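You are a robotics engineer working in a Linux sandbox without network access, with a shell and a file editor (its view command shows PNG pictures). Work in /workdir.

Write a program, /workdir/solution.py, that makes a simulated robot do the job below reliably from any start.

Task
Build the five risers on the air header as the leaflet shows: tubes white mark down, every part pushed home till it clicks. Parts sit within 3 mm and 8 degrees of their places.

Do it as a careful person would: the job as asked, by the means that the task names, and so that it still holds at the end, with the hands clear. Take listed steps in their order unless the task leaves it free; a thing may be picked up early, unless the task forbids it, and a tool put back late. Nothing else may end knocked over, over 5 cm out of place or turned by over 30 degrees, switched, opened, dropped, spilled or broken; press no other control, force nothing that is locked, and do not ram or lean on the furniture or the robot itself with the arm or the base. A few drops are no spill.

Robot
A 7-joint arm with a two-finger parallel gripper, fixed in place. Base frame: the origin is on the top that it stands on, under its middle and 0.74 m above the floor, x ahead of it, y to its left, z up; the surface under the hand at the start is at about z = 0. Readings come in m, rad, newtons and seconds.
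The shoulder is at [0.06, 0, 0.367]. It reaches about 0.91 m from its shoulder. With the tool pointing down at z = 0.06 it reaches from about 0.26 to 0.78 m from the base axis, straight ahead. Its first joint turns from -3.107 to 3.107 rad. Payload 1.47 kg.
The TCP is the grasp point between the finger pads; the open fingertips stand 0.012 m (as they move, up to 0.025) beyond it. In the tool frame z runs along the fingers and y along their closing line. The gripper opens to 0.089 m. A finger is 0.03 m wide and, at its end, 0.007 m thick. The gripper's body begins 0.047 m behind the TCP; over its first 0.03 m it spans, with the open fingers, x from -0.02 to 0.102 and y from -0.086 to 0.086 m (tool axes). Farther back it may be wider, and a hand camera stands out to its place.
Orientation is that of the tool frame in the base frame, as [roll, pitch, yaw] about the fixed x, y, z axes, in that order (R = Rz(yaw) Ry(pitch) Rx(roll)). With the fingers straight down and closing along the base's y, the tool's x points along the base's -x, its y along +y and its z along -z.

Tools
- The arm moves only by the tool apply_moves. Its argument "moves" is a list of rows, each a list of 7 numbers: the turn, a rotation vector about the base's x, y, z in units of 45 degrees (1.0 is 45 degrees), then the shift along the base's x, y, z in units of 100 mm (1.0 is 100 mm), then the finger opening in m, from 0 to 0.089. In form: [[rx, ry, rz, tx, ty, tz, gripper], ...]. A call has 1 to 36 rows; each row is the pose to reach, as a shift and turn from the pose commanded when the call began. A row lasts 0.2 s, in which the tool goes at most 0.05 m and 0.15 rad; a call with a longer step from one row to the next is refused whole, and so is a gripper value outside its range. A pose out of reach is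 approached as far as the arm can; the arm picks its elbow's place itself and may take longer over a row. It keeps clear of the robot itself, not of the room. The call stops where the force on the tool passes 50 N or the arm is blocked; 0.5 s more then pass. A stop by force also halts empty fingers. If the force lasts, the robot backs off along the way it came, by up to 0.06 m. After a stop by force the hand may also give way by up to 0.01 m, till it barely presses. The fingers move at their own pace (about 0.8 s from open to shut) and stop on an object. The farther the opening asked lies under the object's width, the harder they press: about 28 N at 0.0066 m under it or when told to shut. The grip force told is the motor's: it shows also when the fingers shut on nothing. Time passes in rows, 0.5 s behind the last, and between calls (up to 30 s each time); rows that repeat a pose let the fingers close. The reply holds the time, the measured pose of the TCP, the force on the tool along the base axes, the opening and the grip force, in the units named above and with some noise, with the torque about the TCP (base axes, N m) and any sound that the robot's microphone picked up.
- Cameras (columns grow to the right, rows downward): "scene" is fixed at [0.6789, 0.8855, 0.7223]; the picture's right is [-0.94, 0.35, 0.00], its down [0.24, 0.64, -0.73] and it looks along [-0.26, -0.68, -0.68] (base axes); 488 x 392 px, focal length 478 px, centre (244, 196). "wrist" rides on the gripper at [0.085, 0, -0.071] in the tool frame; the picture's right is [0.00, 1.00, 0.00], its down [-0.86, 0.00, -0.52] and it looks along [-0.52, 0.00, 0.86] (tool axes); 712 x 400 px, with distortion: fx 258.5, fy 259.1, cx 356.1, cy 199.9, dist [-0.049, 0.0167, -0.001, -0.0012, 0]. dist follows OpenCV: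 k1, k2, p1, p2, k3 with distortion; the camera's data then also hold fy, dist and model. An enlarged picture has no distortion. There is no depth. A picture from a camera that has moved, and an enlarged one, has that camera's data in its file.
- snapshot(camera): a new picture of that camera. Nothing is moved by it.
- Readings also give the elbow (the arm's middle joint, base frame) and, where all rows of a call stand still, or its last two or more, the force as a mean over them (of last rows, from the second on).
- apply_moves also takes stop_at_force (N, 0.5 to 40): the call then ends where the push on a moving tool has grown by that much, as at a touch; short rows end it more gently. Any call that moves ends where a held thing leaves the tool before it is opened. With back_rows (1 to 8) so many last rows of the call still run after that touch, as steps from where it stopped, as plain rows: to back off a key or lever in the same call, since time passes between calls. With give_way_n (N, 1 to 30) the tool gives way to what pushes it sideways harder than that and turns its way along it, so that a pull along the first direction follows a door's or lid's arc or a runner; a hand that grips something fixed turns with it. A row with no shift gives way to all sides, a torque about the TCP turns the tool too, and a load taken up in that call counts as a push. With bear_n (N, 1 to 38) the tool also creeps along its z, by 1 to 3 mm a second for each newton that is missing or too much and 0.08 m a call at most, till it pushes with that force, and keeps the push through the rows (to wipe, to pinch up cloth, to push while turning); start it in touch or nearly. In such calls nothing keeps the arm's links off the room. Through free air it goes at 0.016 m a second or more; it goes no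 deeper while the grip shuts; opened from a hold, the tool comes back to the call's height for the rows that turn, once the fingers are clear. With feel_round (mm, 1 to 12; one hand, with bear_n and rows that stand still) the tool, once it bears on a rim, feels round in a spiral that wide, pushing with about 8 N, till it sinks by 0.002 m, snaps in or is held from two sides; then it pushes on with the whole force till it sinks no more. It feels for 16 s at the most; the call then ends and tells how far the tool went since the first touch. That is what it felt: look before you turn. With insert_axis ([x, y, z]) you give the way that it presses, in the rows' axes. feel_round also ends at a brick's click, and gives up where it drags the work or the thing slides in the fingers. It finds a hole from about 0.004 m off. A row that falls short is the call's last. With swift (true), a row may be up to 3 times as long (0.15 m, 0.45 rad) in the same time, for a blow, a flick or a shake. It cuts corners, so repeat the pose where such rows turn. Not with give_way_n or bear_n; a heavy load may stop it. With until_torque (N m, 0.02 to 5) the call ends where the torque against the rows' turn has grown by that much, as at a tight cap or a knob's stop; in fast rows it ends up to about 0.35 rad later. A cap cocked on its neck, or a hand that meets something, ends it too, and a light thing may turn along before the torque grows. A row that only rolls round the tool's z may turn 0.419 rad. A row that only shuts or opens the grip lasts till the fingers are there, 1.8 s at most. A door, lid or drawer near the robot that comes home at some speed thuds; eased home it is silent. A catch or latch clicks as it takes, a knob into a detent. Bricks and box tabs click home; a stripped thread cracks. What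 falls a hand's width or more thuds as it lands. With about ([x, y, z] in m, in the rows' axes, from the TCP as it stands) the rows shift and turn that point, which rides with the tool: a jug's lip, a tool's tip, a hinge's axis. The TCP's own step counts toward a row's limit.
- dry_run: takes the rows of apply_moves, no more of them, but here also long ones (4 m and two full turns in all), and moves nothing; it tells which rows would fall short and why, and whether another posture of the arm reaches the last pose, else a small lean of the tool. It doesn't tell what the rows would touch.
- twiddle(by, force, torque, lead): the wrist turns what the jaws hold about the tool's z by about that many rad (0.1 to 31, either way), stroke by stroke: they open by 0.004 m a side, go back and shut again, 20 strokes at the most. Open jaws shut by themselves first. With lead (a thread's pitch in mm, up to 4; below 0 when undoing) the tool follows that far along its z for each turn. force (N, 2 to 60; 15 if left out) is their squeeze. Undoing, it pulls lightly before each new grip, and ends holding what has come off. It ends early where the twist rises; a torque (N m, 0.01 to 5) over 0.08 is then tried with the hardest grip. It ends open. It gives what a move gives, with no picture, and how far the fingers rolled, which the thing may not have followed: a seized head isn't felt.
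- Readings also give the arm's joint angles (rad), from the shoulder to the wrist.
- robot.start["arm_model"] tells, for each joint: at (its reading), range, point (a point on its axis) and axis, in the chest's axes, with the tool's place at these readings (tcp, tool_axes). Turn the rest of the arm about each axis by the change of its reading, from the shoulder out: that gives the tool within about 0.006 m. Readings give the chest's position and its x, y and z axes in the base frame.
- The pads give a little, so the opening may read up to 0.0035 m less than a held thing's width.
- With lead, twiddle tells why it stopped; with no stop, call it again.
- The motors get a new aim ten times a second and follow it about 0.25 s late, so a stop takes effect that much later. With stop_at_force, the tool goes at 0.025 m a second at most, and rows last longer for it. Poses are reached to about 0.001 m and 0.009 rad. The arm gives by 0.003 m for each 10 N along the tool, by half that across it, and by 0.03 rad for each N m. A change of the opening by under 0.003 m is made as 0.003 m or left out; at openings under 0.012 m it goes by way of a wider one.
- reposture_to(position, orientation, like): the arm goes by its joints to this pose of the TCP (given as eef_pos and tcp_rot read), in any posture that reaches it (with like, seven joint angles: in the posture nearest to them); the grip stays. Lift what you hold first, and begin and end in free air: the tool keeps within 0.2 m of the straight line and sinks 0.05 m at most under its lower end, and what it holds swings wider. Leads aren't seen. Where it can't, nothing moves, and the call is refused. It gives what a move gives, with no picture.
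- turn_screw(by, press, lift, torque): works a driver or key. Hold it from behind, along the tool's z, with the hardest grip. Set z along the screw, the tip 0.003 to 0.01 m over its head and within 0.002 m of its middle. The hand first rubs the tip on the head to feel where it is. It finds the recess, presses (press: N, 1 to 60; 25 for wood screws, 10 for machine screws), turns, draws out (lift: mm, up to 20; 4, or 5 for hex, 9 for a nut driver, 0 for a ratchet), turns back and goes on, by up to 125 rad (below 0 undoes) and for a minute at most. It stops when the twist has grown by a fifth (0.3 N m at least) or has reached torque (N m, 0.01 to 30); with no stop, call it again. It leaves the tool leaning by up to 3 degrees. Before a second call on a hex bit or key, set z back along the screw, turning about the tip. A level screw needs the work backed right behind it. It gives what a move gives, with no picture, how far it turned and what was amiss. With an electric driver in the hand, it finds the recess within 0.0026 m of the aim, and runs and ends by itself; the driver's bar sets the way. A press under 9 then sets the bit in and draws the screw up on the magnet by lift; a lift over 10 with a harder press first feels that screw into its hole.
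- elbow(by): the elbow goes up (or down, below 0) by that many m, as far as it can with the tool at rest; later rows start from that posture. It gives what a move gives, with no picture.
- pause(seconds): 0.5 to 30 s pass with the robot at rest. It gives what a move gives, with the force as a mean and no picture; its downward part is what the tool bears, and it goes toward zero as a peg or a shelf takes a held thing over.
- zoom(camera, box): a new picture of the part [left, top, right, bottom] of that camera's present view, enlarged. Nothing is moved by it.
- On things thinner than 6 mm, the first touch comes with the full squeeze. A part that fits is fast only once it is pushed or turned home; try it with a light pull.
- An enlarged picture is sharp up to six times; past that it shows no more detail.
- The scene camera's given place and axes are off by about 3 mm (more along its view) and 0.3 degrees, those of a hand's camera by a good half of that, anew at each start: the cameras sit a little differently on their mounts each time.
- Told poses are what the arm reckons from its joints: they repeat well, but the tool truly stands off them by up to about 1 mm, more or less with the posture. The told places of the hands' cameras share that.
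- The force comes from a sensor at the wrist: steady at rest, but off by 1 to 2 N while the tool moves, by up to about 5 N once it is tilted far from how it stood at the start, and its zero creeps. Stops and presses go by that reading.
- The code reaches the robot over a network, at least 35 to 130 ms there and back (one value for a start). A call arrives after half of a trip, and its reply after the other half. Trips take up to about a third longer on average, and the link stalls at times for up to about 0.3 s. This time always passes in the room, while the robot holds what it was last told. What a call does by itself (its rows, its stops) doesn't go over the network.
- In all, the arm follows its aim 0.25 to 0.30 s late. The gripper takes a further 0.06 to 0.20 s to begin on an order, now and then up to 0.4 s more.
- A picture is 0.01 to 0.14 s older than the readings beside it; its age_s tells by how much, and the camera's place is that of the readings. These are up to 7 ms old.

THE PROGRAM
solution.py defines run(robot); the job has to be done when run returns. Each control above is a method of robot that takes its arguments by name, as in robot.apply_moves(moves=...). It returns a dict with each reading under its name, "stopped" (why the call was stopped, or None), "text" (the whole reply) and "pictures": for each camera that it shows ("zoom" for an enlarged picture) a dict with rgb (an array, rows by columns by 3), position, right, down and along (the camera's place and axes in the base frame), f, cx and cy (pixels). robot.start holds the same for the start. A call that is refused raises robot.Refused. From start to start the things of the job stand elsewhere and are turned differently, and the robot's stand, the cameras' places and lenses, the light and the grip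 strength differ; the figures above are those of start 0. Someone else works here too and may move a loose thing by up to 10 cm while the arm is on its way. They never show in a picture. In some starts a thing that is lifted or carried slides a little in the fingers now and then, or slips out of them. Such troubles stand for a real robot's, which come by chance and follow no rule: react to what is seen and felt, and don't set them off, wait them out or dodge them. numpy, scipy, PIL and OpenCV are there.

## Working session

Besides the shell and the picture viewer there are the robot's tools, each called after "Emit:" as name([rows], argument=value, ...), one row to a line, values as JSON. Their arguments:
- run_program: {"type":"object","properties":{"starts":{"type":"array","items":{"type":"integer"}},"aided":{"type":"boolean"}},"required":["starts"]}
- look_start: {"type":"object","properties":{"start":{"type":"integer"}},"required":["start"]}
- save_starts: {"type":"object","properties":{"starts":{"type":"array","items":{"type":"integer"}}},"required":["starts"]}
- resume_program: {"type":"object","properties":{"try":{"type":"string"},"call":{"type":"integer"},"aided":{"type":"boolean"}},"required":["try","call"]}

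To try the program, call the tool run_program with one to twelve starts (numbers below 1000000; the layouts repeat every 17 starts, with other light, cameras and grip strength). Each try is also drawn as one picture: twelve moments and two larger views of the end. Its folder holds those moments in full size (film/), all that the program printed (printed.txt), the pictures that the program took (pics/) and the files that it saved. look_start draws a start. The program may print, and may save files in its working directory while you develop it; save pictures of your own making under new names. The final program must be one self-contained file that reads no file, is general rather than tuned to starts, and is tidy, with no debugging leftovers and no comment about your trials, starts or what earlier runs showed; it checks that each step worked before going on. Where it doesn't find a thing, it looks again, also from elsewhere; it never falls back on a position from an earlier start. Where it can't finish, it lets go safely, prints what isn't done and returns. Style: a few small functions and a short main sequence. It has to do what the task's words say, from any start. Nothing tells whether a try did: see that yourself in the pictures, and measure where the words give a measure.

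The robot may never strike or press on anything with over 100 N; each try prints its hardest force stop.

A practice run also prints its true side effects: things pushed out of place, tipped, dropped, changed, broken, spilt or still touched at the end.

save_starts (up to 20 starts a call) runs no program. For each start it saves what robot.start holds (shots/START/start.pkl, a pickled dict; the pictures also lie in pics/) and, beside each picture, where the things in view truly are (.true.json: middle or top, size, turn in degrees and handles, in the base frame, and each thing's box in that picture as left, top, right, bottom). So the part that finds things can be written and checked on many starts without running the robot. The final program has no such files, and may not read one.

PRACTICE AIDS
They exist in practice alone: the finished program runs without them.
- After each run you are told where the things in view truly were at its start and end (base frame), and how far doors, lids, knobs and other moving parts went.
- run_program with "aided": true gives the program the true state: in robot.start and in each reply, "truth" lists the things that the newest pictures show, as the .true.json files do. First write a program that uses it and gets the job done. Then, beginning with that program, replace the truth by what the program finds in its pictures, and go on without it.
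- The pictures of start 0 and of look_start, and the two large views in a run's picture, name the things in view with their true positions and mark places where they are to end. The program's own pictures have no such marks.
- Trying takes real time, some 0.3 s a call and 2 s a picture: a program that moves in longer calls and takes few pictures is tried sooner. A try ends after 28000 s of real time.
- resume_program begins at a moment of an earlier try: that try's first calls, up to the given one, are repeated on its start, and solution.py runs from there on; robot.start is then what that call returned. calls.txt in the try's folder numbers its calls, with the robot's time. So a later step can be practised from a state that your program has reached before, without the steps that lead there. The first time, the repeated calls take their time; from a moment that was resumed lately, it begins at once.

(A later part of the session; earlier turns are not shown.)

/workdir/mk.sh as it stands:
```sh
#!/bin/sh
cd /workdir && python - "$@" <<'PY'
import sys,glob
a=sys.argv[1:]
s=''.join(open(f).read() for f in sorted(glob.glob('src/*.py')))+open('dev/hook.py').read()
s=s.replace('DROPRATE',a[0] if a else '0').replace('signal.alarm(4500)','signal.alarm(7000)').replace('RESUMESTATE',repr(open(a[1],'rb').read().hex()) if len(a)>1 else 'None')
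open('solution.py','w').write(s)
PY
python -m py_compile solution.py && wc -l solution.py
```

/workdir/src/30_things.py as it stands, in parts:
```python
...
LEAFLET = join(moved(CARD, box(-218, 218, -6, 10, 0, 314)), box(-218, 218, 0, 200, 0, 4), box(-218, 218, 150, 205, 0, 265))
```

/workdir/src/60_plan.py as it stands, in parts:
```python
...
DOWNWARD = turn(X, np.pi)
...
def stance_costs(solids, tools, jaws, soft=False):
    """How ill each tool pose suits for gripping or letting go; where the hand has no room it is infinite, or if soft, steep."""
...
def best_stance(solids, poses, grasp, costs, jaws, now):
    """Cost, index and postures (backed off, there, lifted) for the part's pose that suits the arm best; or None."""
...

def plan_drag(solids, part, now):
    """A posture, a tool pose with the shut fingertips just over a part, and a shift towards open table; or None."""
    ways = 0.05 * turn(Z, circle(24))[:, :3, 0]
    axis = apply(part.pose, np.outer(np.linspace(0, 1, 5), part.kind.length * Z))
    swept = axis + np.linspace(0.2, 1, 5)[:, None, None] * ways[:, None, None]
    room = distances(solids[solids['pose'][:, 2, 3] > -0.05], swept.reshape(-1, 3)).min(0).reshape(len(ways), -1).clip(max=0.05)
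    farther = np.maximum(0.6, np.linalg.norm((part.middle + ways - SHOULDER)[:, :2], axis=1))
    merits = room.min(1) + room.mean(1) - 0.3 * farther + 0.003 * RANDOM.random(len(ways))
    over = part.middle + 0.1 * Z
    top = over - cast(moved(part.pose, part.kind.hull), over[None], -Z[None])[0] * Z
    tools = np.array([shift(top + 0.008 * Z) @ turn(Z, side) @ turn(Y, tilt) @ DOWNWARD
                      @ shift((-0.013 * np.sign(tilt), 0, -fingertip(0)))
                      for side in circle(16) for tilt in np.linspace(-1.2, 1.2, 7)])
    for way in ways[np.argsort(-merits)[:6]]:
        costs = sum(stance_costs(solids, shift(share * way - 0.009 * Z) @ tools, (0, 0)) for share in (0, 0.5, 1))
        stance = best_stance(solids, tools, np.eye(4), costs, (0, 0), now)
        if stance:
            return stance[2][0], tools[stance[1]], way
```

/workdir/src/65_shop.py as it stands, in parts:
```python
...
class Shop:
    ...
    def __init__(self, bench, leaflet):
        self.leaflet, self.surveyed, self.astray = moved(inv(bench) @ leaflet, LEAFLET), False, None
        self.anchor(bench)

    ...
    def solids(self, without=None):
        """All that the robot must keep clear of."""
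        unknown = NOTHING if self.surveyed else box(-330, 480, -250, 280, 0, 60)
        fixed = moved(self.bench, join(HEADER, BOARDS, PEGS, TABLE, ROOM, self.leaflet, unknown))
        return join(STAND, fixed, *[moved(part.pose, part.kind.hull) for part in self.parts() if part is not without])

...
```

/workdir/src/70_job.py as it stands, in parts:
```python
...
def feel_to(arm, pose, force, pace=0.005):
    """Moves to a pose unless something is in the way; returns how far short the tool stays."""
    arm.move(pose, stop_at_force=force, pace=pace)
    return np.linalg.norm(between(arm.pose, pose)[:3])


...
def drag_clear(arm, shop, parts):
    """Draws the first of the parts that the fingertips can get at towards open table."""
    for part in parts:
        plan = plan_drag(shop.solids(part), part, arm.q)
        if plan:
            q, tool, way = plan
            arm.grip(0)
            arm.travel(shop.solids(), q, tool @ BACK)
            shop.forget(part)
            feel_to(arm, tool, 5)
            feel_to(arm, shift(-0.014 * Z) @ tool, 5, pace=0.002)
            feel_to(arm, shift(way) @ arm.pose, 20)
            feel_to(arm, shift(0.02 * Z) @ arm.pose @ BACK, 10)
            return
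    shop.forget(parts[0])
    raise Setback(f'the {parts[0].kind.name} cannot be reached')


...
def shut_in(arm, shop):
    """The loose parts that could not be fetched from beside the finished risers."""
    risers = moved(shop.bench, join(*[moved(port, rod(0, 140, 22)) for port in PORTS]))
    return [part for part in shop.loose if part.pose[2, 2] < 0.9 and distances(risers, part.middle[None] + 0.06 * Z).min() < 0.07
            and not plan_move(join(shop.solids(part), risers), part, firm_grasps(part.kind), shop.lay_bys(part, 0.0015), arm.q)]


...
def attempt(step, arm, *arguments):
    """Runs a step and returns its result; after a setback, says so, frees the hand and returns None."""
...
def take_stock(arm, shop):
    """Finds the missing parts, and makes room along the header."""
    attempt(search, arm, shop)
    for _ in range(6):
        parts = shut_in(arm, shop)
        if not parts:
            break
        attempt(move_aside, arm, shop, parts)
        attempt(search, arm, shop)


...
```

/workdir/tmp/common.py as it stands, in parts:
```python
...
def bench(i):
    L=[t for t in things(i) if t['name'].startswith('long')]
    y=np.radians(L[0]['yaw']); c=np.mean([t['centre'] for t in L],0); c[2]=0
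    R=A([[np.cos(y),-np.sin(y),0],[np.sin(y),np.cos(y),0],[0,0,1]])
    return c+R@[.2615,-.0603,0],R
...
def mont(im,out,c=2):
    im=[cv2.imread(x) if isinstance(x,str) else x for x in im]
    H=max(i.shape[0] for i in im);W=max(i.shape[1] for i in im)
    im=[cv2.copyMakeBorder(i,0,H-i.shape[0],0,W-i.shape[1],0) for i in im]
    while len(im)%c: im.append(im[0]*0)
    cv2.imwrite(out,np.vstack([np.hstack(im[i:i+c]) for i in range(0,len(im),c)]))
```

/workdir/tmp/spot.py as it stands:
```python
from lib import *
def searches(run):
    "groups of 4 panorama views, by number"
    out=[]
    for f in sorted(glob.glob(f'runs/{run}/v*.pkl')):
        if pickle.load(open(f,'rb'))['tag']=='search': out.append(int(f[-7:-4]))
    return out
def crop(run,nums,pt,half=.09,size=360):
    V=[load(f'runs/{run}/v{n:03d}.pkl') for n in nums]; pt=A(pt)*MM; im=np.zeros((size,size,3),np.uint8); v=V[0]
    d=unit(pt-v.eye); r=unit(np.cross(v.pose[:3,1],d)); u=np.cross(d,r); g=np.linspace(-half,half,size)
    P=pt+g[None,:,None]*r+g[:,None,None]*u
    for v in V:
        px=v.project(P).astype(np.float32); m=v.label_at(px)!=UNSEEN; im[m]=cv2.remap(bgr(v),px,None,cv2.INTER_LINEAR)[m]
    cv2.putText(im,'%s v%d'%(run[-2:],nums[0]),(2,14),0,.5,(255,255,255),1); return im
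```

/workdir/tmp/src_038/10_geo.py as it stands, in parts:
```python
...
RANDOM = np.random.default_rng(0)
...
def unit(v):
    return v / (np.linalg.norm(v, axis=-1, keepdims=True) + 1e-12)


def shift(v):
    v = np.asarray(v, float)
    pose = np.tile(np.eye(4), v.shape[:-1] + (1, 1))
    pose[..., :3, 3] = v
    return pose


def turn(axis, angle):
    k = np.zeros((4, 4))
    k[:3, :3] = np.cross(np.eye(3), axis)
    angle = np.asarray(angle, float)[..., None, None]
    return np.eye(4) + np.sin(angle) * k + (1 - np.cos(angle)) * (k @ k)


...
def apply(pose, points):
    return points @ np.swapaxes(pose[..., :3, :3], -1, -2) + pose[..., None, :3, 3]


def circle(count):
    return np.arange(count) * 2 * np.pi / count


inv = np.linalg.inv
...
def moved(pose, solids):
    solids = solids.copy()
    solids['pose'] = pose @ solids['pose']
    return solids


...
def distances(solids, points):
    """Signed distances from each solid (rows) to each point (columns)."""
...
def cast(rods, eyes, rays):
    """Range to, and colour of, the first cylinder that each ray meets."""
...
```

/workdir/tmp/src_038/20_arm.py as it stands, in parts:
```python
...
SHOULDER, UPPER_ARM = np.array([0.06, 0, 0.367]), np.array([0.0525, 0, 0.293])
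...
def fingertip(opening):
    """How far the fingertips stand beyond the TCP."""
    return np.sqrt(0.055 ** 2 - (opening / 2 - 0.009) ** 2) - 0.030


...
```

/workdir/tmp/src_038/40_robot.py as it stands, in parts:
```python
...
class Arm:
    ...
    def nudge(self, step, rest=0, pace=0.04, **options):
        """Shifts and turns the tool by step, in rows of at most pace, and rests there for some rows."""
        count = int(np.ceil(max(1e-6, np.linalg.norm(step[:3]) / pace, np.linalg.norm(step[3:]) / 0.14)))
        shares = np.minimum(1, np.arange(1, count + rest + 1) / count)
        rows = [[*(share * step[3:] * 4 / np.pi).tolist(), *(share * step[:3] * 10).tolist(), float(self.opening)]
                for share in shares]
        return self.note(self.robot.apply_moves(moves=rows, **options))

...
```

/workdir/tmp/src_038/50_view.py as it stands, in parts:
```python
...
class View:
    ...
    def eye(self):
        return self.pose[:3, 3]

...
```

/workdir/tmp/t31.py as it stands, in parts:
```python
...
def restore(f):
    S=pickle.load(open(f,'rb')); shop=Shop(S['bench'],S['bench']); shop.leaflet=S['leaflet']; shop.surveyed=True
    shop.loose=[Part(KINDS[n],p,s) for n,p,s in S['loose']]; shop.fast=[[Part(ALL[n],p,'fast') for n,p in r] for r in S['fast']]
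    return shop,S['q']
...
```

```bash
cd /workdir && grep "drag_clear" runs/040_start90/log.txt | sed -n '17,75p' | sed 's/\["stopped in row \([0-9]*\).*/STOP \1/' | awk '{$1="";print}' | cut -c1-130 | awk 'NR<45'; export OMP_NUM_THREADS=1; cat > tmp/t36.py <<'EOF'
from spot import *
run='040_start90'; S=searches(run); ims=[]
for k in (0,4,12,16,24,28,36,48,60,72,84,96): ims.append(crop(run,S[k:k+4],[584,268,8],.07,300))
mont(ims,'tmp/a.png',6)
EOF
python tmp/t36.py
```

```text
 45 drag_clear t=1549 [580.3 221.1 41.5] F [1.5, -1.1, 0.1] T [0.18, 0.2, -0.02] o 0.0
 46 drag_clear t=1553 [601.7 211.6 117.2] F [1.2, -1.1, -0.1] T [0.17, 0.18, -0.02] o 0.0
 75 drag_clear t=1595 [515.8 372.4 126. ] F [-0.03, 3.11, -0.37] T [-0.42, 0.0, 0.0] o 0.0
 76 drag_clear t=1597 [520.4 349.4 109.4] F [0.8, 1.9, -0.4] T [-0.26, 0.12, -0.01] o 0.0
 77 drag_clear t=1599 [530.4 328.2 100.4] F [1.1, 0.8, -0.2] T [-0.11, 0.17, 0.0] o 0.0
 78 drag_clear t=1600 [546.4 307.1 97. ] F [1.3, 0.0, -0.4] T [0.01, 0.21, -0.01] o 0.0
 79 drag_clear t=1602 [569.3 283.8 98.6] F [1.1, -0.6, -0.1] T [0.11, 0.18, -0.01] o 0.0
 80 drag_clear t=1603 [598.8 251.7 103.7] F [0.6, -1.1, -0.3] T [0.18, 0.09, -0.01] o 0.0
 81 drag_clear t=1604 [598.9 251.8 103.7] F [0.58, -1.15, -0.22] T [0.17, 0.1, -0.01] o 0.0
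 82 drag_clear t=1607 [582.1 268.4 47.8] F [0.7, -1.5, 0.1] T [0.23, 0.09, -0.01] o 0.0
 83 drag_clear t=1609 [583.8 268.4 40.4] F [0.6, -1.3, 0.9] T [0.2, 0.11, -0.01] o 0.0 STOP 7
 84 drag_clear t=1612 [582.3 217.7 39.6] F [0.7, -1.0, -0.3] T [0.18, 0.11, 0.0] o 0.0
 85 drag_clear t=1616 [598.7 201.6 115.6] F [0.8, -1.4, -0.3] T [0.23, 0.13, -0.01] o 0.0
 117 drag_clear t=1662 [513.9 146.2 106.8] F [-0.85, -2.11, 0.7] T [0.11, -0.05, -0.05] o 0.0
 118 drag_clear t=1664 [600.8 205.8 344.2] F [-1.5, -1.5, 0.9] T [-0.02, -0.04, -0.13] o 0.0
 119 drag_clear t=1666 [598. 240.5 277. ] F [-0.6, -2.2, 0.7] T [0.12, -0.05, -0.07] o 0.0
 120 drag_clear t=1668 [595.4 254.3 191.7] F [0.5, -2.0, 0.3] T [0.23, 0.06, 0.0] o 0.0
 121 drag_clear t=1669 [599.5 251.8 103.1] F [0.9, -1.4, 0.1] T [0.22, 0.13, -0.02] o 0.0
 122 drag_clear t=1670 [598.9 252. 103.2] F [0.82, -1.32, -0.02] T [0.19, 0.12, -0.01] o 0.0
 123 drag_clear t=1673 [582.1 268.4 48.1] F [0.7, -1.6, 0.0] T [0.24, 0.11, -0.01] o 0.0
 124 drag_clear t=1675 [583.1 268.7 40.5] F [0.7, -0.7, 1.2] T [0.2, 0.18, 0.01] o 0.0 STOP 7
 125 drag_clear t=1678 [569.9 219.7 39.8] F [1.0, -1.2, -0.2] T [0.2, 0.16, 0.0] o 0.0
 126 drag_clear t=1682 [586.7 202.7 115. ] F [1.0, -1.2, -0.3] T [0.2, 0.15, 0.0] o 0.0
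 153 drag_clear t=1717 [483. 333.4 126.2] F [-2.7, 2.73, -0.11] T [-0.32, -0.34, -0.2] o 0.0
 154 drag_clear t=1719 [614. 212.4 217.5] F [-2.6, 3.4, -0.1] T [-0.37, -0.3, -0.17] o 0.0
 155 drag_clear t=1720 [673.4 48.9 307. ] F [-1.8, 3.6, -0.2] T [-0.44, -0.23, -0.13] o 0.0
 156 drag_clear t=1722 [659.5 90.3 229.8] F [-1.0, 2.0, -0.5] T [-0.27, -0.15, -0.01] o 0.0
 157 drag_clear t=1723 [631.5 160.3 157.6] F [0.2, 0.4, -0.5] T [-0.04, 0.04, 0.02] o 0.0
 158 drag_clear t=1725 [598.8 251.1 103.4] F [0.9, -0.9, -0.2] T [0.16, 0.14, 0.01] o 0.0
 159 drag_clear t=1726 [598.8 250.7 103.6] F [0.93, -1.06, 0.01] T [0.16, 0.12, 0.0] o 0.0
 160 drag_clear t=1729 [582.7 267.5 47.7] F [0.8, -1.1, -0.1] T [0.17, 0.11, 0.0] o 0.0
 161 drag_clear t=1731 [583.1 267.5 40.4] F [0.6, -1.2, 0.4] T [0.19, 0.13, -0.01] o 0.0 STOP 7
 162 drag_clear t=1735 [570. 219.7 40.2] F [0.6, -1.1, -0.2] T [0.18, 0.11, 0.0] o 0.0
 163 drag_clear t=1738 [586.6 202.4 115.6] F [0.9, -1.0, -0.4] T [0.18, 0.14, 0.01] o 0.0
 194 drag_clear t=1781 [518.2 367.6 126.6] F [0.33, 3.31, -0.55] T [-0.43, 0.04, -0.04] o 0.0
 195 drag_clear t=1783 [504. 428.1 102.3] F [0.2, 2.3, -0.4] T [-0.33, 0.05, 0.01] o 0.0
 196 drag_clear t=1784 [493.8 490. 93.8] F [0.0, 1.2, -0.7] T [-0.17, 0.0, 0.01] o 0.0
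 197 drag_clear t=1786 [490.9 547. 98.5] F [0.2, -0.1, -0.3] T [0.04, 0.04, 0.0] o 0.0
 198 drag_clear t=1787 [497. 595.7 114.2] F [0.0, -0.9, -0.4] T [0.16, -0.01, -0.02] o 0.0
 199 drag_clear t=1789 [572.7 425.6 99.5] F [0.5, -0.6, 0.0] T [0.11, 0.08, 0.01] o 0.0
 200 drag_clear t=1790 [598.4 250.7 103.3] F [0.9, -1.3, 0.1] T [0.18, 0.13, 0.0] o 0.0
 201 drag_clear t=1792 [598.6 250.7 103.3] F [1.14, -1.16, -0.13] T [0.2, 0.16, 0.01] o 0.0
 202 drag_clear t=1795 [581.8 265.4 48.3] F [1.0, -1.1, 0.1] T [0.16, 0.13, 0.01] o 0.0
 203 drag_clear t=1797 [583.1 267.1 40.4] F [1.2, -1.4, 0.8] T [0.16, 0.16, 0.01] o 0.0 STOP 8
```

View /workdir/tmp/a.png

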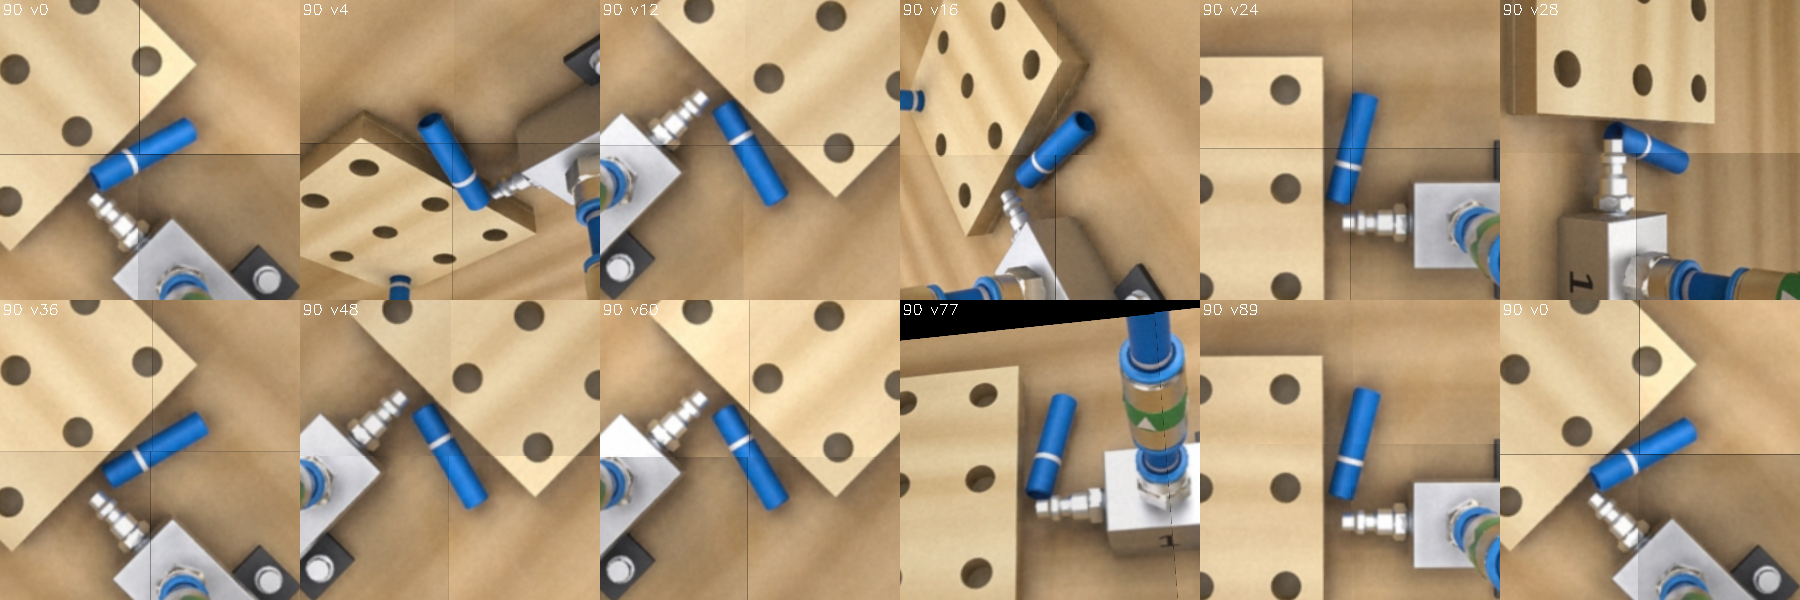

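```bash
cd /workdir && python - <<'EOF'
def sub(f,old,new):
    s=open(f).read(); assert s.count(old)==1,(f,old,s.count(old)); open(f,'w').write(s.replace(old,new))
sub('src/70_job.py',"""            feel_to(arm, shift(way) @ arm.pose, 20)
""","""            arm.nudge(np.zeros(6), rest=3, bear_n=8, insert_axis=[0, 0, -1])
            arm.nudge(np.r_[way, 0, 0, 0], pace=0.004, bear_n=8, insert_axis=[0, 0, -1])
""")
sub('src/70_job.py',"""    for _ in range(6):
        parts = shut_in(arm, shop)
        if not parts:
            break
        attempt(move_aside, arm, shop, parts)
""","""    while shop.clearings < 10 and (parts := shut_in(arm, shop)):
        shop.clearings += 1
        attempt(move_aside, arm, shop, parts)
""")
sub('src/65_shop.py',"""        self.leaflet, self.surveyed, self.astray = moved(inv(bench) @ leaflet, LEAFLET), False, None
""","""        self.leaflet = moved(inv(bench) @ leaflet, LEAFLET)
        self.surveyed, self.astray, self.clearings = False, None, 0
""")
EOF
cat >> dev/hook.py <<'EOF'
    def build(arm, shop): pass
EOF
./mk.sh 0 runs/038_start90/s1135.pkl
```

```text
1912 solution.py
```

Emit:
resume_program(try="038_start90", call=1137)

```text
start 90: the program ran to its end; ended at 1670 s after 127 calls; force stops 0; side effects: none; picture: runs/041_start90/film.png
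truly, at the start (base frame, m): short blue tube middle [0.617, 0.39, 0.031], turned -135.0 degrees; green-banded check valve middle [0.281, 0.106, 0.01], turned -178.0 degrees; short blue tube middle [0.589, 0.361, 0.031], turned -135.0 degrees; push-in gauge middle [0.177, 0.094, 0.022], turned 24.0 degrees; long blue tube middle [0.681, 0.326, 0.044], turned -135.0 degrees; red-handled valve middle [0.397, 0.266, 0.012], turned 65.0 degrees; short blue tube middle [0.561, 0.333, 0.031], turned -135.0 degrees; push-in coupler middle [0.191, -0.254, 0.01], turned 91.0 degrees; yellow dust plug middle [0.189, 0.16, 0.01], turned 62.0 degrees; long blue tube middle [0.653, 0.298, 0.044], turned -135.0 degrees; black end cap middle [0.343, 0.153, 0.01], turned 34.0 degrees; long blue tube middle [0.624, 0.269, 0.044], turned -135.0 degrees; red-handled valve middle [0.296, -0.158, 0.012], turned 80.0 degrees; short blue tube middle [0.649, 0.358, 0.031], turned -135.0 degrees; push-in coupler middle [0.484, 0.052, 0.01], turned 16.0 degrees; yellow dust plug middle [0.245, -0.066, 0.02], turned 42.0 degrees
truly, at the end (base frame, m): short blue tube middle [0.617, 0.39, 0.031], turned -135.0 degrees; green-banded check valve middle [0.523, 0.255, 0.097], turned -156.0 degrees; short blue tube middle [0.523, 0.255, 0.132], turned -134.0 degrees; push-in gauge middle [0.177, 0.094, 0.022], turned 24.0 degrees; long blue tube middle [0.375, 0.106, 0.075], turned 136.0 degrees; red-handled valve middle [0.469, 0.21, 0.126], turned -135.0 degrees; short blue tube middle [0.325, 0.057, 0.062], turned 72.0 degrees; push-in coupler middle [0.191, -0.254, 0.01], turned 91.0 degrees; yellow dust plug middle [0.189, 0.16, 0.01], turned 62.0 degrees; long blue tube middle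 [0.424, 0.156, 0.075], turned -5.0 degrees; black end cap middle [0.424, 0.156, 0.111], turned 32.0 degrees; long blue tube middle [0.474, 0.205, 0.075], turned 145.0 degrees; red-handled valve middle [0.37, 0.111, 0.126], turned -135.0 degrees; short blue tube middle [0.577, 0.061, 0.006], turned -64.0 degrees; push-in coupler middle [0.484, 0.052, 0.01], turned 16.0 degrees; yellow dust plug middle [0.245, -0.066, 0.02], turned 42.0 degrees
not done on port 1: gauge
not done on port 2: short tube, coupler, dust plug
not done on port 4: short tube, coupler, dust plug
not done on port 5: short tube, silencer
```

```bash
cd /workdir && grep -v "search \[\|detect v" runs/041_start90/log.txt | sed 's/\["stopped in row \([0-9]*\).*/STOP \1/' | cut -c1-200 | head -70
```

```text
   2   2   move aside ['short tube']
   8   2   drag ['short tube']
  12   3     drag_clear t=1481 [613.6 191.2 134.5] F [-0.58, -0.68, -0.08] T [0.12, -0.07, -0.02] o 0.0 
  13   4     drag_clear t=1482 [611.7 243.1 122.5] F [0.7, -1.2, -0.4] T [0.2, 0.11, 0.01] o 0.0 
  13   5     drag_clear t=1484 [601.5 264.6 111.3] F [1.6, -1.1, -0.2] T [0.18, 0.22, -0.01] o 0.0 
  14   6     drag_clear t=1484 [601.3 264.4 111.1] F [1.41, -1.13, -0.15] T [0.19, 0.2, -0.02] o 0.0 
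  15   7     drag_clear t=1488 [579.4 272.9  55.4] F [1.5, -1.0, -0.2] T [0.17, 0.22, -0.01] o 0.0 
  16   8     drag_clear t=1490 [580.6 273.4  47.4] F [2.4, -1.6, 1.0] T [0.13, 0.16, -0.02] o 0.0 STOP 7
  18   9     drag_clear t=1491 [581.2 273.6  47. ] F [0.56, -2.19, 7.41] T [0.11, 0.24, 0.01] o 0.0 
  20  10     drag_clear t=1494 [581.3 227.5  28.1] F [0.6, 3.4, 7.3] T [0.23, 0.22, 0.01] o 0.0 
  22  11     drag_clear t=1498 [601.1 213.5  98. ] F [1.3, -0.9, -0.2] T [0.15, 0.2, -0.01] o 0.0 
  47  37   found short tube [581 271  14] t109
  48  37   move aside ['short tube']
  52  37   drag ['short tube']
  57  38     drag_clear t=1537 [480.3 339.6 127. ] F [-2.64, 2.67, 0.21] T [-0.3, -0.31, -0.2] o 0.0 
  58  39     drag_clear t=1538 [658.1 259.1 259.6] F [-2.8, 3.2, -0.1] T [-0.36, -0.33, -0.23] o 0.0 
  59  40     drag_clear t=1540 [770.5 115.9 414. ] F [-3.0, 3.5, 0.0] T [-0.36, -0.32, -0.28] o 0.0 
  60  41     drag_clear t=1541 [803.9 -46.1 584.3] F [-3.5, 3.5, 0.1] T [-0.3, -0.28, -0.37] o 0.0 
  60  42     drag_clear t=1543 [766.6 127.6 312.9] F [-2.1, 0.8, 0.0] T [-0.09, -0.3, -0.05] o 0.0 
  61  43     drag_clear t=1545 [601.3 263.  111.6] F [1.5, -0.9, -0.1] T [0.13, 0.21, 0.0] o 0.0 
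  62  44     drag_clear t=1546 [600.5 263.3 111.6] F [1.51, -0.92, -0.03] T [0.14, 0.2, -0.01] o 0.0 
  63  45     drag_clear t=1549 [579.1 272.2  56.7] F [1.5, -1.1, -0.1] T [0.17, 0.22, -0.01] o 0.0 
  65  46     drag_clear t=1552 [580.5 271.   47.1] F [2.1, -1.2, 1.4] T [0.14, 0.16, -0.02] o 0.0 STOP 8
  66  47     drag_clear t=1553 [581.3 271.9  46.8] F [2.59, -1.95, 6.06] T [0.13, 0.18, -0.01] o 0.0 
  68  48     drag_clear t=1556 [578.9 221.6  31.6] F [1.3, -0.9, 0.1] T [0.13, 0.19, 0.0] o 0.0 
  70  49     drag_clear t=1560 [601.1 212.2 106.1] F [1.4, -0.9, -0.2] T [0.15, 0.21, -0.01] o 0.0 
 102  80   found short tube [579 260   6] t90
 102  80   move aside ['short tube']
 103  80   go for short tube at [578.8 259.7   6.5] b90 sk4 t0 r0 cost 6.8 jaws [12.7 19.7]
 112  86   look v024 resting short tube [-0.1 -0.2 -0.1][ 0.5  0.3 -0.1] share 0.74
 113  87     take_hold t=1615 [594.2 230.7  26.8] F [-0.5, 0.2, -0.3] T [-0.02, -0.08, 0.01] o 0.0195 
 114  88     take_hold t=1616 [594.2 230.8  26.8] F [-0.53, 0.36, -0.23] T [-0.05, -0.06, 0.01] o 0.0127 
 114  88   held, opening 0.0127
 126  94     lay_down t=1633 [544.6  49.5  30.4] F [-0.5, 0.3, -0.5] T [-0.04, -0.06, 0.01] o 0.0127 
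 153 121   found short tube [576  60   6] t90
```

```bash
cd /workdir && python - <<'EOF'
def sub(f,old,new):
    s=open(f).read(); assert s.count(old)==1,(f,old,s.count(old)); open(f,'w').write(s.replace(old,new))
sub('src/60_plan.py',"""    merits = room.min(1) + room.mean(1) - 0.3 * farther + 0.003 * RANDOM.random(len(ways))
""","""    lengthwise = np.abs(unit(ways) @ part.pose[:3, 2]) ** 4
    merits = room.min(1) + room.mean(1) - 0.3 * farther + 0.02 * lengthwise + 0.004 * RANDOM.random(len(ways))
""")
EOF
./mk.sh 0 runs/038_start90/s1135.pkl
```

```text
1913 solution.py
```

Emit:
resume_program(try="038_start90", call=1137)

```text
start 90: the program ran to its end; ended at 1839 s after 274 calls; force stops 0; side effects: none; picture: runs/042_start90/film.png
truly, at the start (base frame, m): short blue tube middle [0.617, 0.39, 0.031], turned -135.0 degrees; green-banded check valve middle [0.281, 0.106, 0.01], turned -178.0 degrees; short blue tube middle [0.589, 0.361, 0.031], turned -135.0 degrees; push-in gauge middle [0.177, 0.094, 0.022], turned 24.0 degrees; long blue tube middle [0.681, 0.326, 0.044], turned -135.0 degrees; red-handled valve middle [0.397, 0.266, 0.012], turned 65.0 degrees; short blue tube middle [0.561, 0.333, 0.031], turned -135.0 degrees; push-in coupler middle [0.191, -0.254, 0.01], turned 91.0 degrees; yellow dust plug middle [0.189, 0.16, 0.01], turned 62.0 degrees; long blue tube middle [0.653, 0.298, 0.044], turned -135.0 degrees; black end cap middle [0.343, 0.153, 0.01], turned 34.0 degrees; long blue tube middle [0.624, 0.269, 0.044], turned -135.0 degrees; red-handled valve middle [0.296, -0.158, 0.012], turned 80.0 degrees; short blue tube middle [0.649, 0.358, 0.031], turned -135.0 degrees; push-in coupler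 middle [0.484, 0.052, 0.01], turned 16.0 degrees; yellow dust plug middle [0.245, -0.066, 0.02], turned 42.0 degrees
truly, at the end (base frame, m): short blue tube middle [0.617, 0.39, 0.031], turned -135.0 degrees; green-banded check valve middle [0.523, 0.255, 0.097], turned -156.0 degrees; short blue tube middle [0.523, 0.255, 0.132], turned -134.0 degrees; push-in gauge middle [0.177, 0.094, 0.022], turned 24.0 degrees; long blue tube middle [0.375, 0.106, 0.075], turned 136.0 degrees; red-handled valve middle [0.469, 0.21, 0.126], turned -135.0 degrees; short blue tube middle [0.325, 0.057, 0.062], turned 72.0 degrees; push-in coupler middle [0.191, -0.254, 0.01], turned 91.0 degrees; yellow dust plug middle [0.189, 0.16, 0.01], turned 62.0 degrees; long blue tube middle [0.424, 0.156, 0.075], turned -5.0 degrees; black end cap middle [0.424, 0.156, 0.111], turned 32.0 degrees; long blue tube middle [0.474, 0.205, 0.075], turned 145.0 degrees; red-handled valve middle [0.37, 0.111, 0.126], turned -135.0 degrees; short blue tube middle [0.586, 0.271, 0.006], turned 39.0 degrees; push-in coupler middle [0.484, 0.052, 0.01], turned 16.0 degrees; yellow dust plug middle [0.245, -0.066, 0.02], turned 42.0 degrees
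setback: the short tube cannot be reached
setback: the short tube cannot be reached
setback: the short tube cannot be reached
setback: the short tube cannot be reached
setback: the short tube cannot be reached
setback: the short tube cannot be reached
setback: the short tube cannot be reached
setback: the short tube cannot be reached
setback: the short tube cannot be reached
not done on port 1: gauge
not done on port 2: short tube, coupler, dust plug
not done on port 4: short tube, coupler, dust plug
not done on port 5: short tube, silencer
```

```bash
cd /workdir && grep -v "search \[\|detect v" runs/042_start90/log.txt | sed 's/\["stopped in row \([0-9]*\).*/STOP \1/' | cut -c1-200 | head -50
```

```text
   2   2   move aside ['short tube']
   8   2   drag ['short tube']
  11   3     drag_clear t=1481 [613.6 191.2 134.5] F [-0.59, -0.67, -0.08] T [0.12, -0.08, -0.02] o 0.0 
  11   4     drag_clear t=1482 [611.9 242.6 122.8] F [0.7, -1.6, -0.2] T [0.21, 0.1, 0.01] o 0.0 
  12   5     drag_clear t=1483 [601.3 264.5 110.5] F [1.6, -1.1, 0.0] T [0.17, 0.23, -0.01] o 0.0 
  12   6     drag_clear t=1484 [601.4 264.3 110.8] F [1.57, -1.08, 0.01] T [0.16, 0.23, 0.0] o 0.0 
  14   7     drag_clear t=1487 [579.4 272.9  55.9] F [1.4, -1.1, -0.2] T [0.17, 0.22, -0.02] o 0.0 
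  15   8     drag_clear t=1490 [580.6 272.9  47.3] F [2.4, -1.2, 0.5] T [0.14, 0.22, -0.01] o 0.0 STOP 8
  16   9     drag_clear t=1491 [581.2 273.8  46.7] F [1.11, -2.12, 7.02] T [0.13, 0.24, -0.02] o 0.0 
  18  10     drag_clear t=1494 [580.7 228.   28.1] F [-0.5, 3.3, 8.3] T [0.26, 0.28, 0.0] o 0.0 
  19  11     drag_clear t=1498 [601.4 214.   98.6] F [1.6, -0.7, -0.3] T [0.12, 0.24, 0.0] o 0.0 
  45  37   found short tube [586 271   6] t90
  45  37   move aside ['short tube']
  49  37   drag ['short tube']
  83  63   found short tube [586 271   7] t90
  83  63   move aside ['short tube']
  86  63   drag ['short tube']
 116  89   found short tube [586 271   6] t90
 117  89   move aside ['short tube']
 120  89   drag ['short tube']
 128  97   sight v039 berth resting short tube [473.4 205.2 180.1] share 0.32
 150 114   found short tube [586 271   6] t90
 150 114   move aside ['short tube']
 153 114   drag ['short tube']
 183 140   found short tube [586 271   6] t90
 184 140   move aside ['short tube']
 187 140   drag ['short tube']
 220 165   found short tube [587 271   6] t90
 220 165   move aside ['short tube']
 223 165   drag ['short tube']
 255 190   found short tube [586 271   7] t90
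 255 190   move aside ['short tube']
 259 190   drag ['short tube']
 291 218   found short tube [586 271   6] t90
 292 218   move aside ['short tube']
 295 218   drag ['short tube']
 327 243   found short tube [586 271   7] t90
 327 243   move aside ['short tube']
 330 243   drag ['short tube']
 362 269   found short tube [587 271   6] t90
```

```bash
cd /workdir && export OMP_NUM_THREADS=1 OPENBLAS_NUM_THREADS=1 && ls runs/042_start90/s*.pkl | tr '\n' ' ' && python - <<'EOF'
s=open('src/60_plan.py').read()
a=s.index('def plan_drag(')
s=s[:a]+'''def open_ways(solids, part):
    """The few shifts along the table that take a part farthest from other things; lengthwise is best, as it then cannot roll."""
    ways = 0.05 * turn(Z, circle(24))[:, :3, 0]
    axis = apply(part.pose, np.outer(np.linspace(0, 1, 5), part.kind.length * Z))
    swept = axis + np.linspace(0.2, 1, 5)[:, None, None] * ways[:, None, None]
    room = distances(solids[solids['pose'][:, 2, 3] > -0.05], swept.reshape(-1, 3)).min(0).reshape(len(ways), -1).clip(max=0.05)
    farther = np.maximum(0.6, np.linalg.norm((part.middle + ways - SHOULDER)[:, :2], axis=1))
    lengthwise = np.abs(unit(ways) @ part.pose[:3, 2]) ** 8
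    return ways[np.argsort(0.3 * farther - room.min(1) - room.mean(1) - 0.03 * lengthwise * RANDOM.random())[:6]]


def plan_drag(solids, part, now):
    """A posture, a tool pose with the shut fingertips just over a part, and a shift towards open table; or None."""
    station, side, tilt, offset = RANDOM.uniform(-1, 1, (4, 1500)) * [[0.3 * part.kind.length], [np.pi], [1.2], [0.005]]
    over = part.middle + station[:, None] * part.pose[:3, 2] + 0.1 * Z
    tops = over - cast(moved(part.pose, part.kind.hull), over, 0 * over - Z)[0][:, None] * Z
    tips = np.c_[0.013 * np.sign(tilt), offset, 0 * tilt + fingertip(0)]
    tools = shift(tops + 0.008 * Z) @ turn(Z, side) @ turn(Y, tilt) @ DOWNWARD @ shift(-tips)
    for way in open_ways(solids, part):
        costs = sum(stance_costs(solids, shift(share * way - 0.008 * Z) @ tools, (0, 0)) for share in (0, 0.5, 1))
        costs += np.abs(tools[:, :3, 0] @ unit(way)) + 100 * np.abs(offset)
        stance = best_stance(solids, tools, np.eye(4), costs, (0, 0), now)
        if stance:
            return stance[2][0], tools[stance[1]], way
'''
open('src/60_plan.py','w').write(s)
EOF
cat > tmp/t37.py <<'EOF'
from spot import *
from t31 import restore
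for f in ('038_start90/s1135','042_start90/s037','042_start90/s089'):
    shop,q=restore(f'runs/{f}.pkl')
    if not any(np.linalg.norm(p.middle-A([.582,.272,.014]))<.02 for p in shop.loose): continue
    part=min(shop.loose,key=lambda p:np.linalg.norm(p.middle-A([.582,.272,.014])))
    print((apply(inv(shop.bench)@part.pose,A([[0,0,0],[0,0,.052]]))*1000).round(1))
    for k in range(3):
        t=time.time(); r=plan_drag(shop.solids(part),part,q); print('drag %.1f'%(time.time()-t), r and ((inv(shop.bench)@r[1])[:3,[0,2]].T.round(2).tolist(),(shop.bench[:3,:3].T@r[2]).round(3)))
EOF
python tmp/t37.py
```

```text
runs/042_start90/s001.pkl runs/042_start90/s002.pkl runs/042_start90/s011.pkl runs/042_start90/s037.pkl runs/042_start90/s063.pkl runs/042_start90/s089.pkl runs/042_start90/s114.pkl runs/042_start90/s140.pkl runs/042_start90/s165.pkl runs/042_start90/s190.pkl runs/042_start90/s218.pkl runs/042_start90/s243.pkl [[-200.9    6.3   21.4]
 [-187.    54.     5.8]]
drag 0.2 ([[-0.25, 0.9, -0.36], [0.1, -0.35, -0.93]], array([ 0.036,  0.035, -0.   ]))
drag 0.3 ([[-0.59, 0.7, -0.41], [0.26, -0.31, -0.91]], array([ 0.036,  0.035, -0.   ]))
drag 0.3 ([[-0.87, 0.38, -0.32], [0.29, -0.13, -0.95]], array([ 0.025,  0.043, -0.   ]))
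```

```bash
cd /workdir && export OMP_NUM_THREADS=1 OPENBLAS_NUM_THREADS=1 && python - <<'EOF'
s=open('src/60_plan.py').read()
s=s.replace("""        costs += np.abs(tools[:, :3, 0] @ unit(way)) + 100 * np.abs(offset)
        stance = best_stance(solids, tools, np.eye(4), costs, (0, 0), now)""","""        stance = best_stance(solids, tools, np.eye(4), costs + 100 * np.abs(offset), (0, 0), now)""")
open('src/60_plan.py','w').write(s)
EOF
cat > tmp/t37.py <<'EOF'
from spot import *
from t31 import restore
shop,q=restore('runs/038_start90/s1135.pkl')
part=min(shop.loose,key=lambda p:np.linalg.norm(p.middle-A([.582,.272,.014])))
part.pose=shift([.586,.271,.0064])@turn(Z,np.radians(-51))@turn(Y,np.pi/2)@inv(part.kind.middle)
print((apply(inv(shop.bench)@part.pose,A([[0,0,0],[0,0,.052]]))*1000).round(1))
for k in range(5):
    t=time.time(); r=plan_drag(shop.solids(part),part,q); print('drag %.1f'%(time.time()-t), r and ((inv(shop.bench)@r[1])[:3,[0,2]].T.round(2).tolist(),(shop.bench[:3,:3].T@r[2]).round(3)))
EOF
python tmp/t37.py; ./mk.sh 0 runs/038_start90/s1135.pkl
```

```text
[[-198.8    8.     6.3]
 [-193.1   59.7    6.3]]
drag 0.4 ([[0.03, 0.96, -0.29], [-0.01, -0.29, -0.96]], array([ 0.036,  0.035, -0.   ]))
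drag 0.3 ([[0.26, 0.79, -0.55], [-0.18, -0.53, -0.83]], array([ 0.036,  0.035, -0.   ]))
drag 0.2 ([[-0.99, 0.01, -0.14], [0.14, -0.0, -0.99]], array([ 0.013,  0.048, -0.   ]))
drag 0.2 ([[-0.49, -0.58, 0.64], [-0.42, -0.49, -0.76]], array([ 0.036,  0.035, -0.   ]))
drag 0.2 ([[0.04, 0.91, -0.4], [-0.02, -0.4, -0.92]], array([ 0.043,  0.025, -0.   ]))
1917 solution.py
```

Emit:
resume_program(try="038_start90", call=1137)

```text
start 90: the program ran to its end; ended at 1903 s after 279 calls; force stops 0; side effects: none; picture: runs/043_start90/film.png
truly, at the start (base frame, m): short blue tube middle [0.617, 0.39, 0.031], turned -135.0 degrees; green-banded check valve middle [0.281, 0.106, 0.01], turned -178.0 degrees; short blue tube middle [0.589, 0.361, 0.031], turned -135.0 degrees; push-in gauge middle [0.177, 0.094, 0.022], turned 24.0 degrees; long blue tube middle [0.681, 0.326, 0.044], turned -135.0 degrees; red-handled valve middle [0.397, 0.266, 0.012], turned 65.0 degrees; short blue tube middle [0.561, 0.333, 0.031], turned -135.0 degrees; push-in coupler middle [0.191, -0.254, 0.01], turned 91.0 degrees; yellow dust plug middle [0.189, 0.16, 0.01], turned 62.0 degrees; long blue tube middle [0.653, 0.298, 0.044], turned -135.0 degrees; black end cap middle [0.343, 0.153, 0.01], turned 34.0 degrees; long blue tube middle [0.624, 0.269, 0.044], turned -135.0 degrees; red-handled valve middle [0.296, -0.158, 0.012], turned 80.0 degrees; short blue tube middle [0.649, 0.358, 0.031], turned -135.0 degrees; push-in coupler middle [0.484, 0.052, 0.01], turned 16.0 degrees; yellow dust plug middle [0.245, -0.066, 0.02], turned 42.0 degrees
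truly, at the end (base frame, m): short blue tube middle [0.617, 0.39, 0.031], turned -135.0 degrees; green-banded check valve middle [0.523, 0.255, 0.097], turned -156.0 degrees; short blue tube middle [0.523, 0.255, 0.132], turned -134.0 degrees; push-in gauge middle [0.177, 0.094, 0.022], turned 24.0 degrees; long blue tube middle [0.375, 0.106, 0.075], turned 136.0 degrees; red-handled valve middle [0.469, 0.21, 0.126], turned -135.0 degrees; short blue tube middle [0.325, 0.057, 0.062], turned 72.0 degrees; push-in coupler middle [0.191, -0.254, 0.01], turned 91.0 degrees; yellow dust plug middle [0.189, 0.16, 0.01], turned 62.0 degrees; long blue tube middle [0.424, 0.156, 0.075], turned -5.0 degrees; black end cap middle [0.424, 0.156, 0.111], turned 32.0 degrees; long blue tube middle [0.474, 0.205, 0.075], turned 145.0 degrees; red-handled valve middle [0.37, 0.111, 0.126], turned -135.0 degrees; short blue tube middle [0.575, 0.066, 0.006], turned -1.0 degrees; push-in coupler middle [0.484, 0.052, 0.01], turned 16.0 degrees; yellow dust plug middle [0.245, -0.066, 0.02], turned 42.0 degrees
not done on port 1: gauge
not done on port 2: short tube, coupler, dust plug
not done on port 4: short tube, coupler, dust plug
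not done on port 5: short tube, silencer
```

```bash
cd /workdir && grep -v "search \[\|detect v" runs/043_start90/log.txt | sed 's/\["stopped in row \([0-9]*\).*/STOP \1/' | cut -c1-200 | awk '!/drag_clear/ || /STOP/ || /, [4-9]\.[0-9]*\] T/' | head -50
```

```text
   2   2   move aside ['short tube']
   8   2   drag ['short tube']
  17   7     drag_clear t=1488 [586.9 259.6  43.1] F [0.6, -1.7, 0.4] T [0.2, 0.06, 0.0] o 0.0 STOP 7
  19   8     drag_clear t=1490 [588.1 260.3  42.7] F [0.02, -2.14, 6.51] T [0.2, 0.04, 0.0] o 0.0 
  21   9     drag_clear t=1493 [588.  214.2  28.4] F [0.7, 2.6, 7.5] T [0.35, 0.12, -0.01] o 0.0 
  54  37   found short tube [580 266   7] t90
  55  37   move aside ['short tube']
  58  37   drag ['short tube']
  73  46     drag_clear t=1550 [590.  253.9  40.7] F [-0.1, -1.8, 1.2] T [0.23, -0.03, -0.03] o 0.0 STOP 7
  74  47     drag_clear t=1551 [591.  254.6  40.3] F [-0.81, -1.78, 6.65] T [0.22, 0.03, -0.02] o 0.0 
  76  48     drag_clear t=1555 [614.1 214.4  28.3] F [-1.6, 1.9, 6.9] T [0.37, 0.04, -0.02] o 0.0 
 105  75   found short tube [579 264   7] t90
 105  75   move aside ['short tube']
 109  75   drag ['short tube']
 121  84     drag_clear t=1607 [583.2 259.9  40.6] F [1.2, -1.2, 0.7] T [0.2, 0.19, -0.04] o 0.0 STOP 8
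 122  85     drag_clear t=1608 [584.  260.4  40.3] F [0.7, -1.29, 6.34] T [0.17, 0.22, -0.03] o 0.0 
 124  86     drag_clear t=1612 [606.8 219.6  28.4] F [-1.9, 1.3, 7.7] T [0.25, 0.34, -0.02] o 0.0 
 155 112   found short tube [578 256   6] t90
 156 112   move aside ['short tube']
 159 112   drag ['short tube']
 174 121     drag_clear t=1666 [585.3 250.5  40.6] F [0.4, -1.8, 1.1] T [0.2, 0.05, -0.01] o 0.0 STOP 8
 175 122     drag_clear t=1668 [586.8 252.2  40.3] F [-0.35, -1.29, 6.53] T [0.2, 0.09, -0.01] o 0.0 
 178 123     drag_clear t=1671 [620.1 218.3  28.3] F [-3.9, 0.6, 8.1] T [0.25, 0.18, -0.02] o 0.0 
 208 151   found short tube [588 257   6] t90
 208 151   move aside ['short tube']
 212 151   drag ['short tube']
 223 157     drag_clear t=1721 [586.  259.8  40.4] F [0.5, -0.7, 0.5] T [0.14, 0.14, 0.0] o 0.0 STOP 7
 224 158     drag_clear t=1722 [587.4 261.   40.2] F [0.01, -0.86, 6.69] T [0.13, 0.1, -0.01] o 0.0 
 226 159     drag_clear t=1726 [587.1 214.8  28.1] F [0.2, 3.6, 7.2] T [0.22, 0.11, 0.01] o 0.0 
 253 186   found short tube [586 252   6] t90
 254 186   move aside ['short tube']
 257 186   drag ['short tube']
 269 195     drag_clear t=1779 [587.1 253.   39.6] F [0.0, -0.3, 0.6] T [0.1, 0.08, 0.01] o 0.0 STOP 7
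 270 196     drag_clear t=1780 [588.6 254.2  39. ] F [-1.14, -0.06, 6.79] T [0.07, 0.1, 0.0] o 0.0 
 272 197     drag_clear t=1783 [600.3 208.3  27.4] F [-0.9, 2.7, 6.7] T [0.13, 0.1, 0.01] o 0.0 
 312 228   found short tube [587 246   6] t90
 312 228   move aside ['short tube']
 313 228   go for short tube at [587.  246.3   6.5] b90 sk-82 t1 r0 cost 9.9 jaws [52. 59.]
 322 234   look v072 resting short tube [-0.1  0.2 -0.1][ 0.2  0.3 -0.1] share 0.61
 324 235     take_hold t=1843 [591.5 248.8  24.4] F [-0.2, 0.6, -0.1] T [-0.08, -0.02, 0.02] o 0.0589 
 325 236     take_hold t=1844 [591.5 248.8  24.7] F [-0.15, 0.73, -0.07] T [-0.09, 0.0, 0.01] o 0.0527 
 325 236   held, opening 0.0527
 337 245     lay_down t=1864 [568.9  67.3  25.6] F [-0.6, 0.7, 0.1] T [-0.08, -0.09, 0.01] o 0.0527 
 366 273   found short tube [575  67   7] t90
```

```bash
cd /workdir && export OMP_NUM_THREADS=1 OPENBLAS_NUM_THREADS=1 && python - <<'EOF'
def sub(f,old,new):
    s=open(f).read(); assert s.count(old)==1,(f,old,s.count(old)); open(f,'w').write(s.replace(old,new))
f='src/60_plan.py'
sub(f,"ways = 0.05 * turn(Z, circle(24))[:, :3, 0]","ways = 0.05 * turn(Z, np.arctan2(part.pose[1, 2], part.pose[0, 2]) + circle(16))[:, :3, 0]")
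sub(f,"""    lengthwise = np.abs(unit(ways) @ part.pose[:3, 2]) ** 8
    return ways[np.argsort(0.3 * farther - room.min(1) - room.mean(1) - 0.03 * lengthwise * RANDOM.random())[:6]]""",
"""    lengthwise = (np.arange(16) % 8 == 0) & (room.min(1) > 0.6 * part.kind.radius) & (RANDOM.random() < 0.8)
    return ways[np.argsort(0.3 * farther - room.min(1) - room.mean(1) - lengthwise)[:6]]""")
EOF
python tmp/t37.py; ./mk.sh 0 runs/038_start90/s1135.pkl
```

```text
[[-198.8    8.     6.3]
 [-193.1   59.7    6.3]]
drag 0.3 ([[0.03, 0.96, -0.29], [-0.01, -0.29, -0.96]], array([ 0.039,  0.031, -0.   ]))
drag 0.3 ([[0.26, 0.79, -0.55], [-0.18, -0.53, -0.83]], array([ 0.039,  0.031, -0.   ]))
drag 0.2 ([[0.11, 0.93, -0.35], [-0.04, -0.35, -0.94]], array([ 0.039,  0.031, -0.   ]))
drag 0.2 ([[-0.49, -0.58, 0.64], [-0.42, -0.49, -0.76]], array([ 0.039,  0.031, -0.   ]))
drag 0.2 ([[0.04, 0.91, -0.4], [-0.02, -0.4, -0.92]], array([ 0.039,  0.031, -0.   ]))
1917 solution.py
```

Emit:
resume_program(try="038_start90", call=1137)

```text
start 90: the program ran to its end; ended at 1650 s after 124 calls; force stops 0; side effects: none; picture: runs/044_start90/film.png
truly, at the start (base frame, m): short blue tube middle [0.617, 0.39, 0.031], turned -135.0 degrees; green-banded check valve middle [0.281, 0.106, 0.01], turned -178.0 degrees; short blue tube middle [0.589, 0.361, 0.031], turned -135.0 degrees; push-in gauge middle [0.177, 0.094, 0.022], turned 24.0 degrees; long blue tube middle [0.681, 0.326, 0.044], turned -135.0 degrees; red-handled valve middle [0.397, 0.266, 0.012], turned 65.0 degrees; short blue tube middle [0.561, 0.333, 0.031], turned -135.0 degrees; push-in coupler middle [0.191, -0.254, 0.01], turned 91.0 degrees; yellow dust plug middle [0.189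, 0.16, 0.01], turned 62.0 degrees; long blue tube middle [0.653, 0.298, 0.044], turned -135.0 degrees; black end cap middle [0.343, 0.153, 0.01], turned 34.0 degrees; long blue tube middle [0.624, 0.269, 0.044], turned -135.0 degrees; red-handled valve middle [0.296, -0.158, 0.012], turned 80.0 degrees; short blue tube middle [0.649, 0.358, 0.031], turned -135.0 degrees; push-in coupler middle [0.484, 0.052, 0.01], turned 16.0 degrees; yellow dust plug middle [0.245, -0.066, 0.02], turned 42.0 degrees
truly, at the end (base frame, m): short blue tube middle [0.617, 0.39, 0.031], turned -135.0 degrees; green-banded check valve middle [0.523, 0.255, 0.097], turned -156.0 degrees; short blue tube middle [0.523, 0.255, 0.132], turned -134.0 degrees; push-in gauge middle [0.177, 0.094, 0.022], turned 24.0 degrees; long blue tube middle [0.375, 0.106, 0.075], turned 136.0 degrees; red-handled valve middle [0.469, 0.21, 0.126], turned -135.0 degrees; short blue tube middle [0.325, 0.057, 0.062], turned 72.0 degrees; push-in coupler middle [0.191, -0.254, 0.01], turned 91.0 degrees; yellow dust plug middle [0.189, 0.16, 0.01], turned 62.0 degrees; long blue tube middle [0.424, 0.156, 0.075], turned -5.0 degrees; black end cap middle [0.424, 0.156, 0.111], turned 32.0 degrees; long blue tube middle [0.474, 0.205, 0.075], turned 145.0 degrees; red-handled valve middle [0.37, 0.111, 0.126], turned -135.0 degrees; short blue tube middle [0.575, 0.065, 0.006], turned 119.0 degrees; push-in coupler middle [0.484, 0.052, 0.01], turned 16.0 degrees; yellow dust plug middle [0.245, -0.066, 0.02], turned 42.0 degrees
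not done on port 1: gauge
not done on port 2: short tube, coupler, dust plug
not done on port 4: short tube, coupler, dust plug
not done on port 5: short tube, silencer
```

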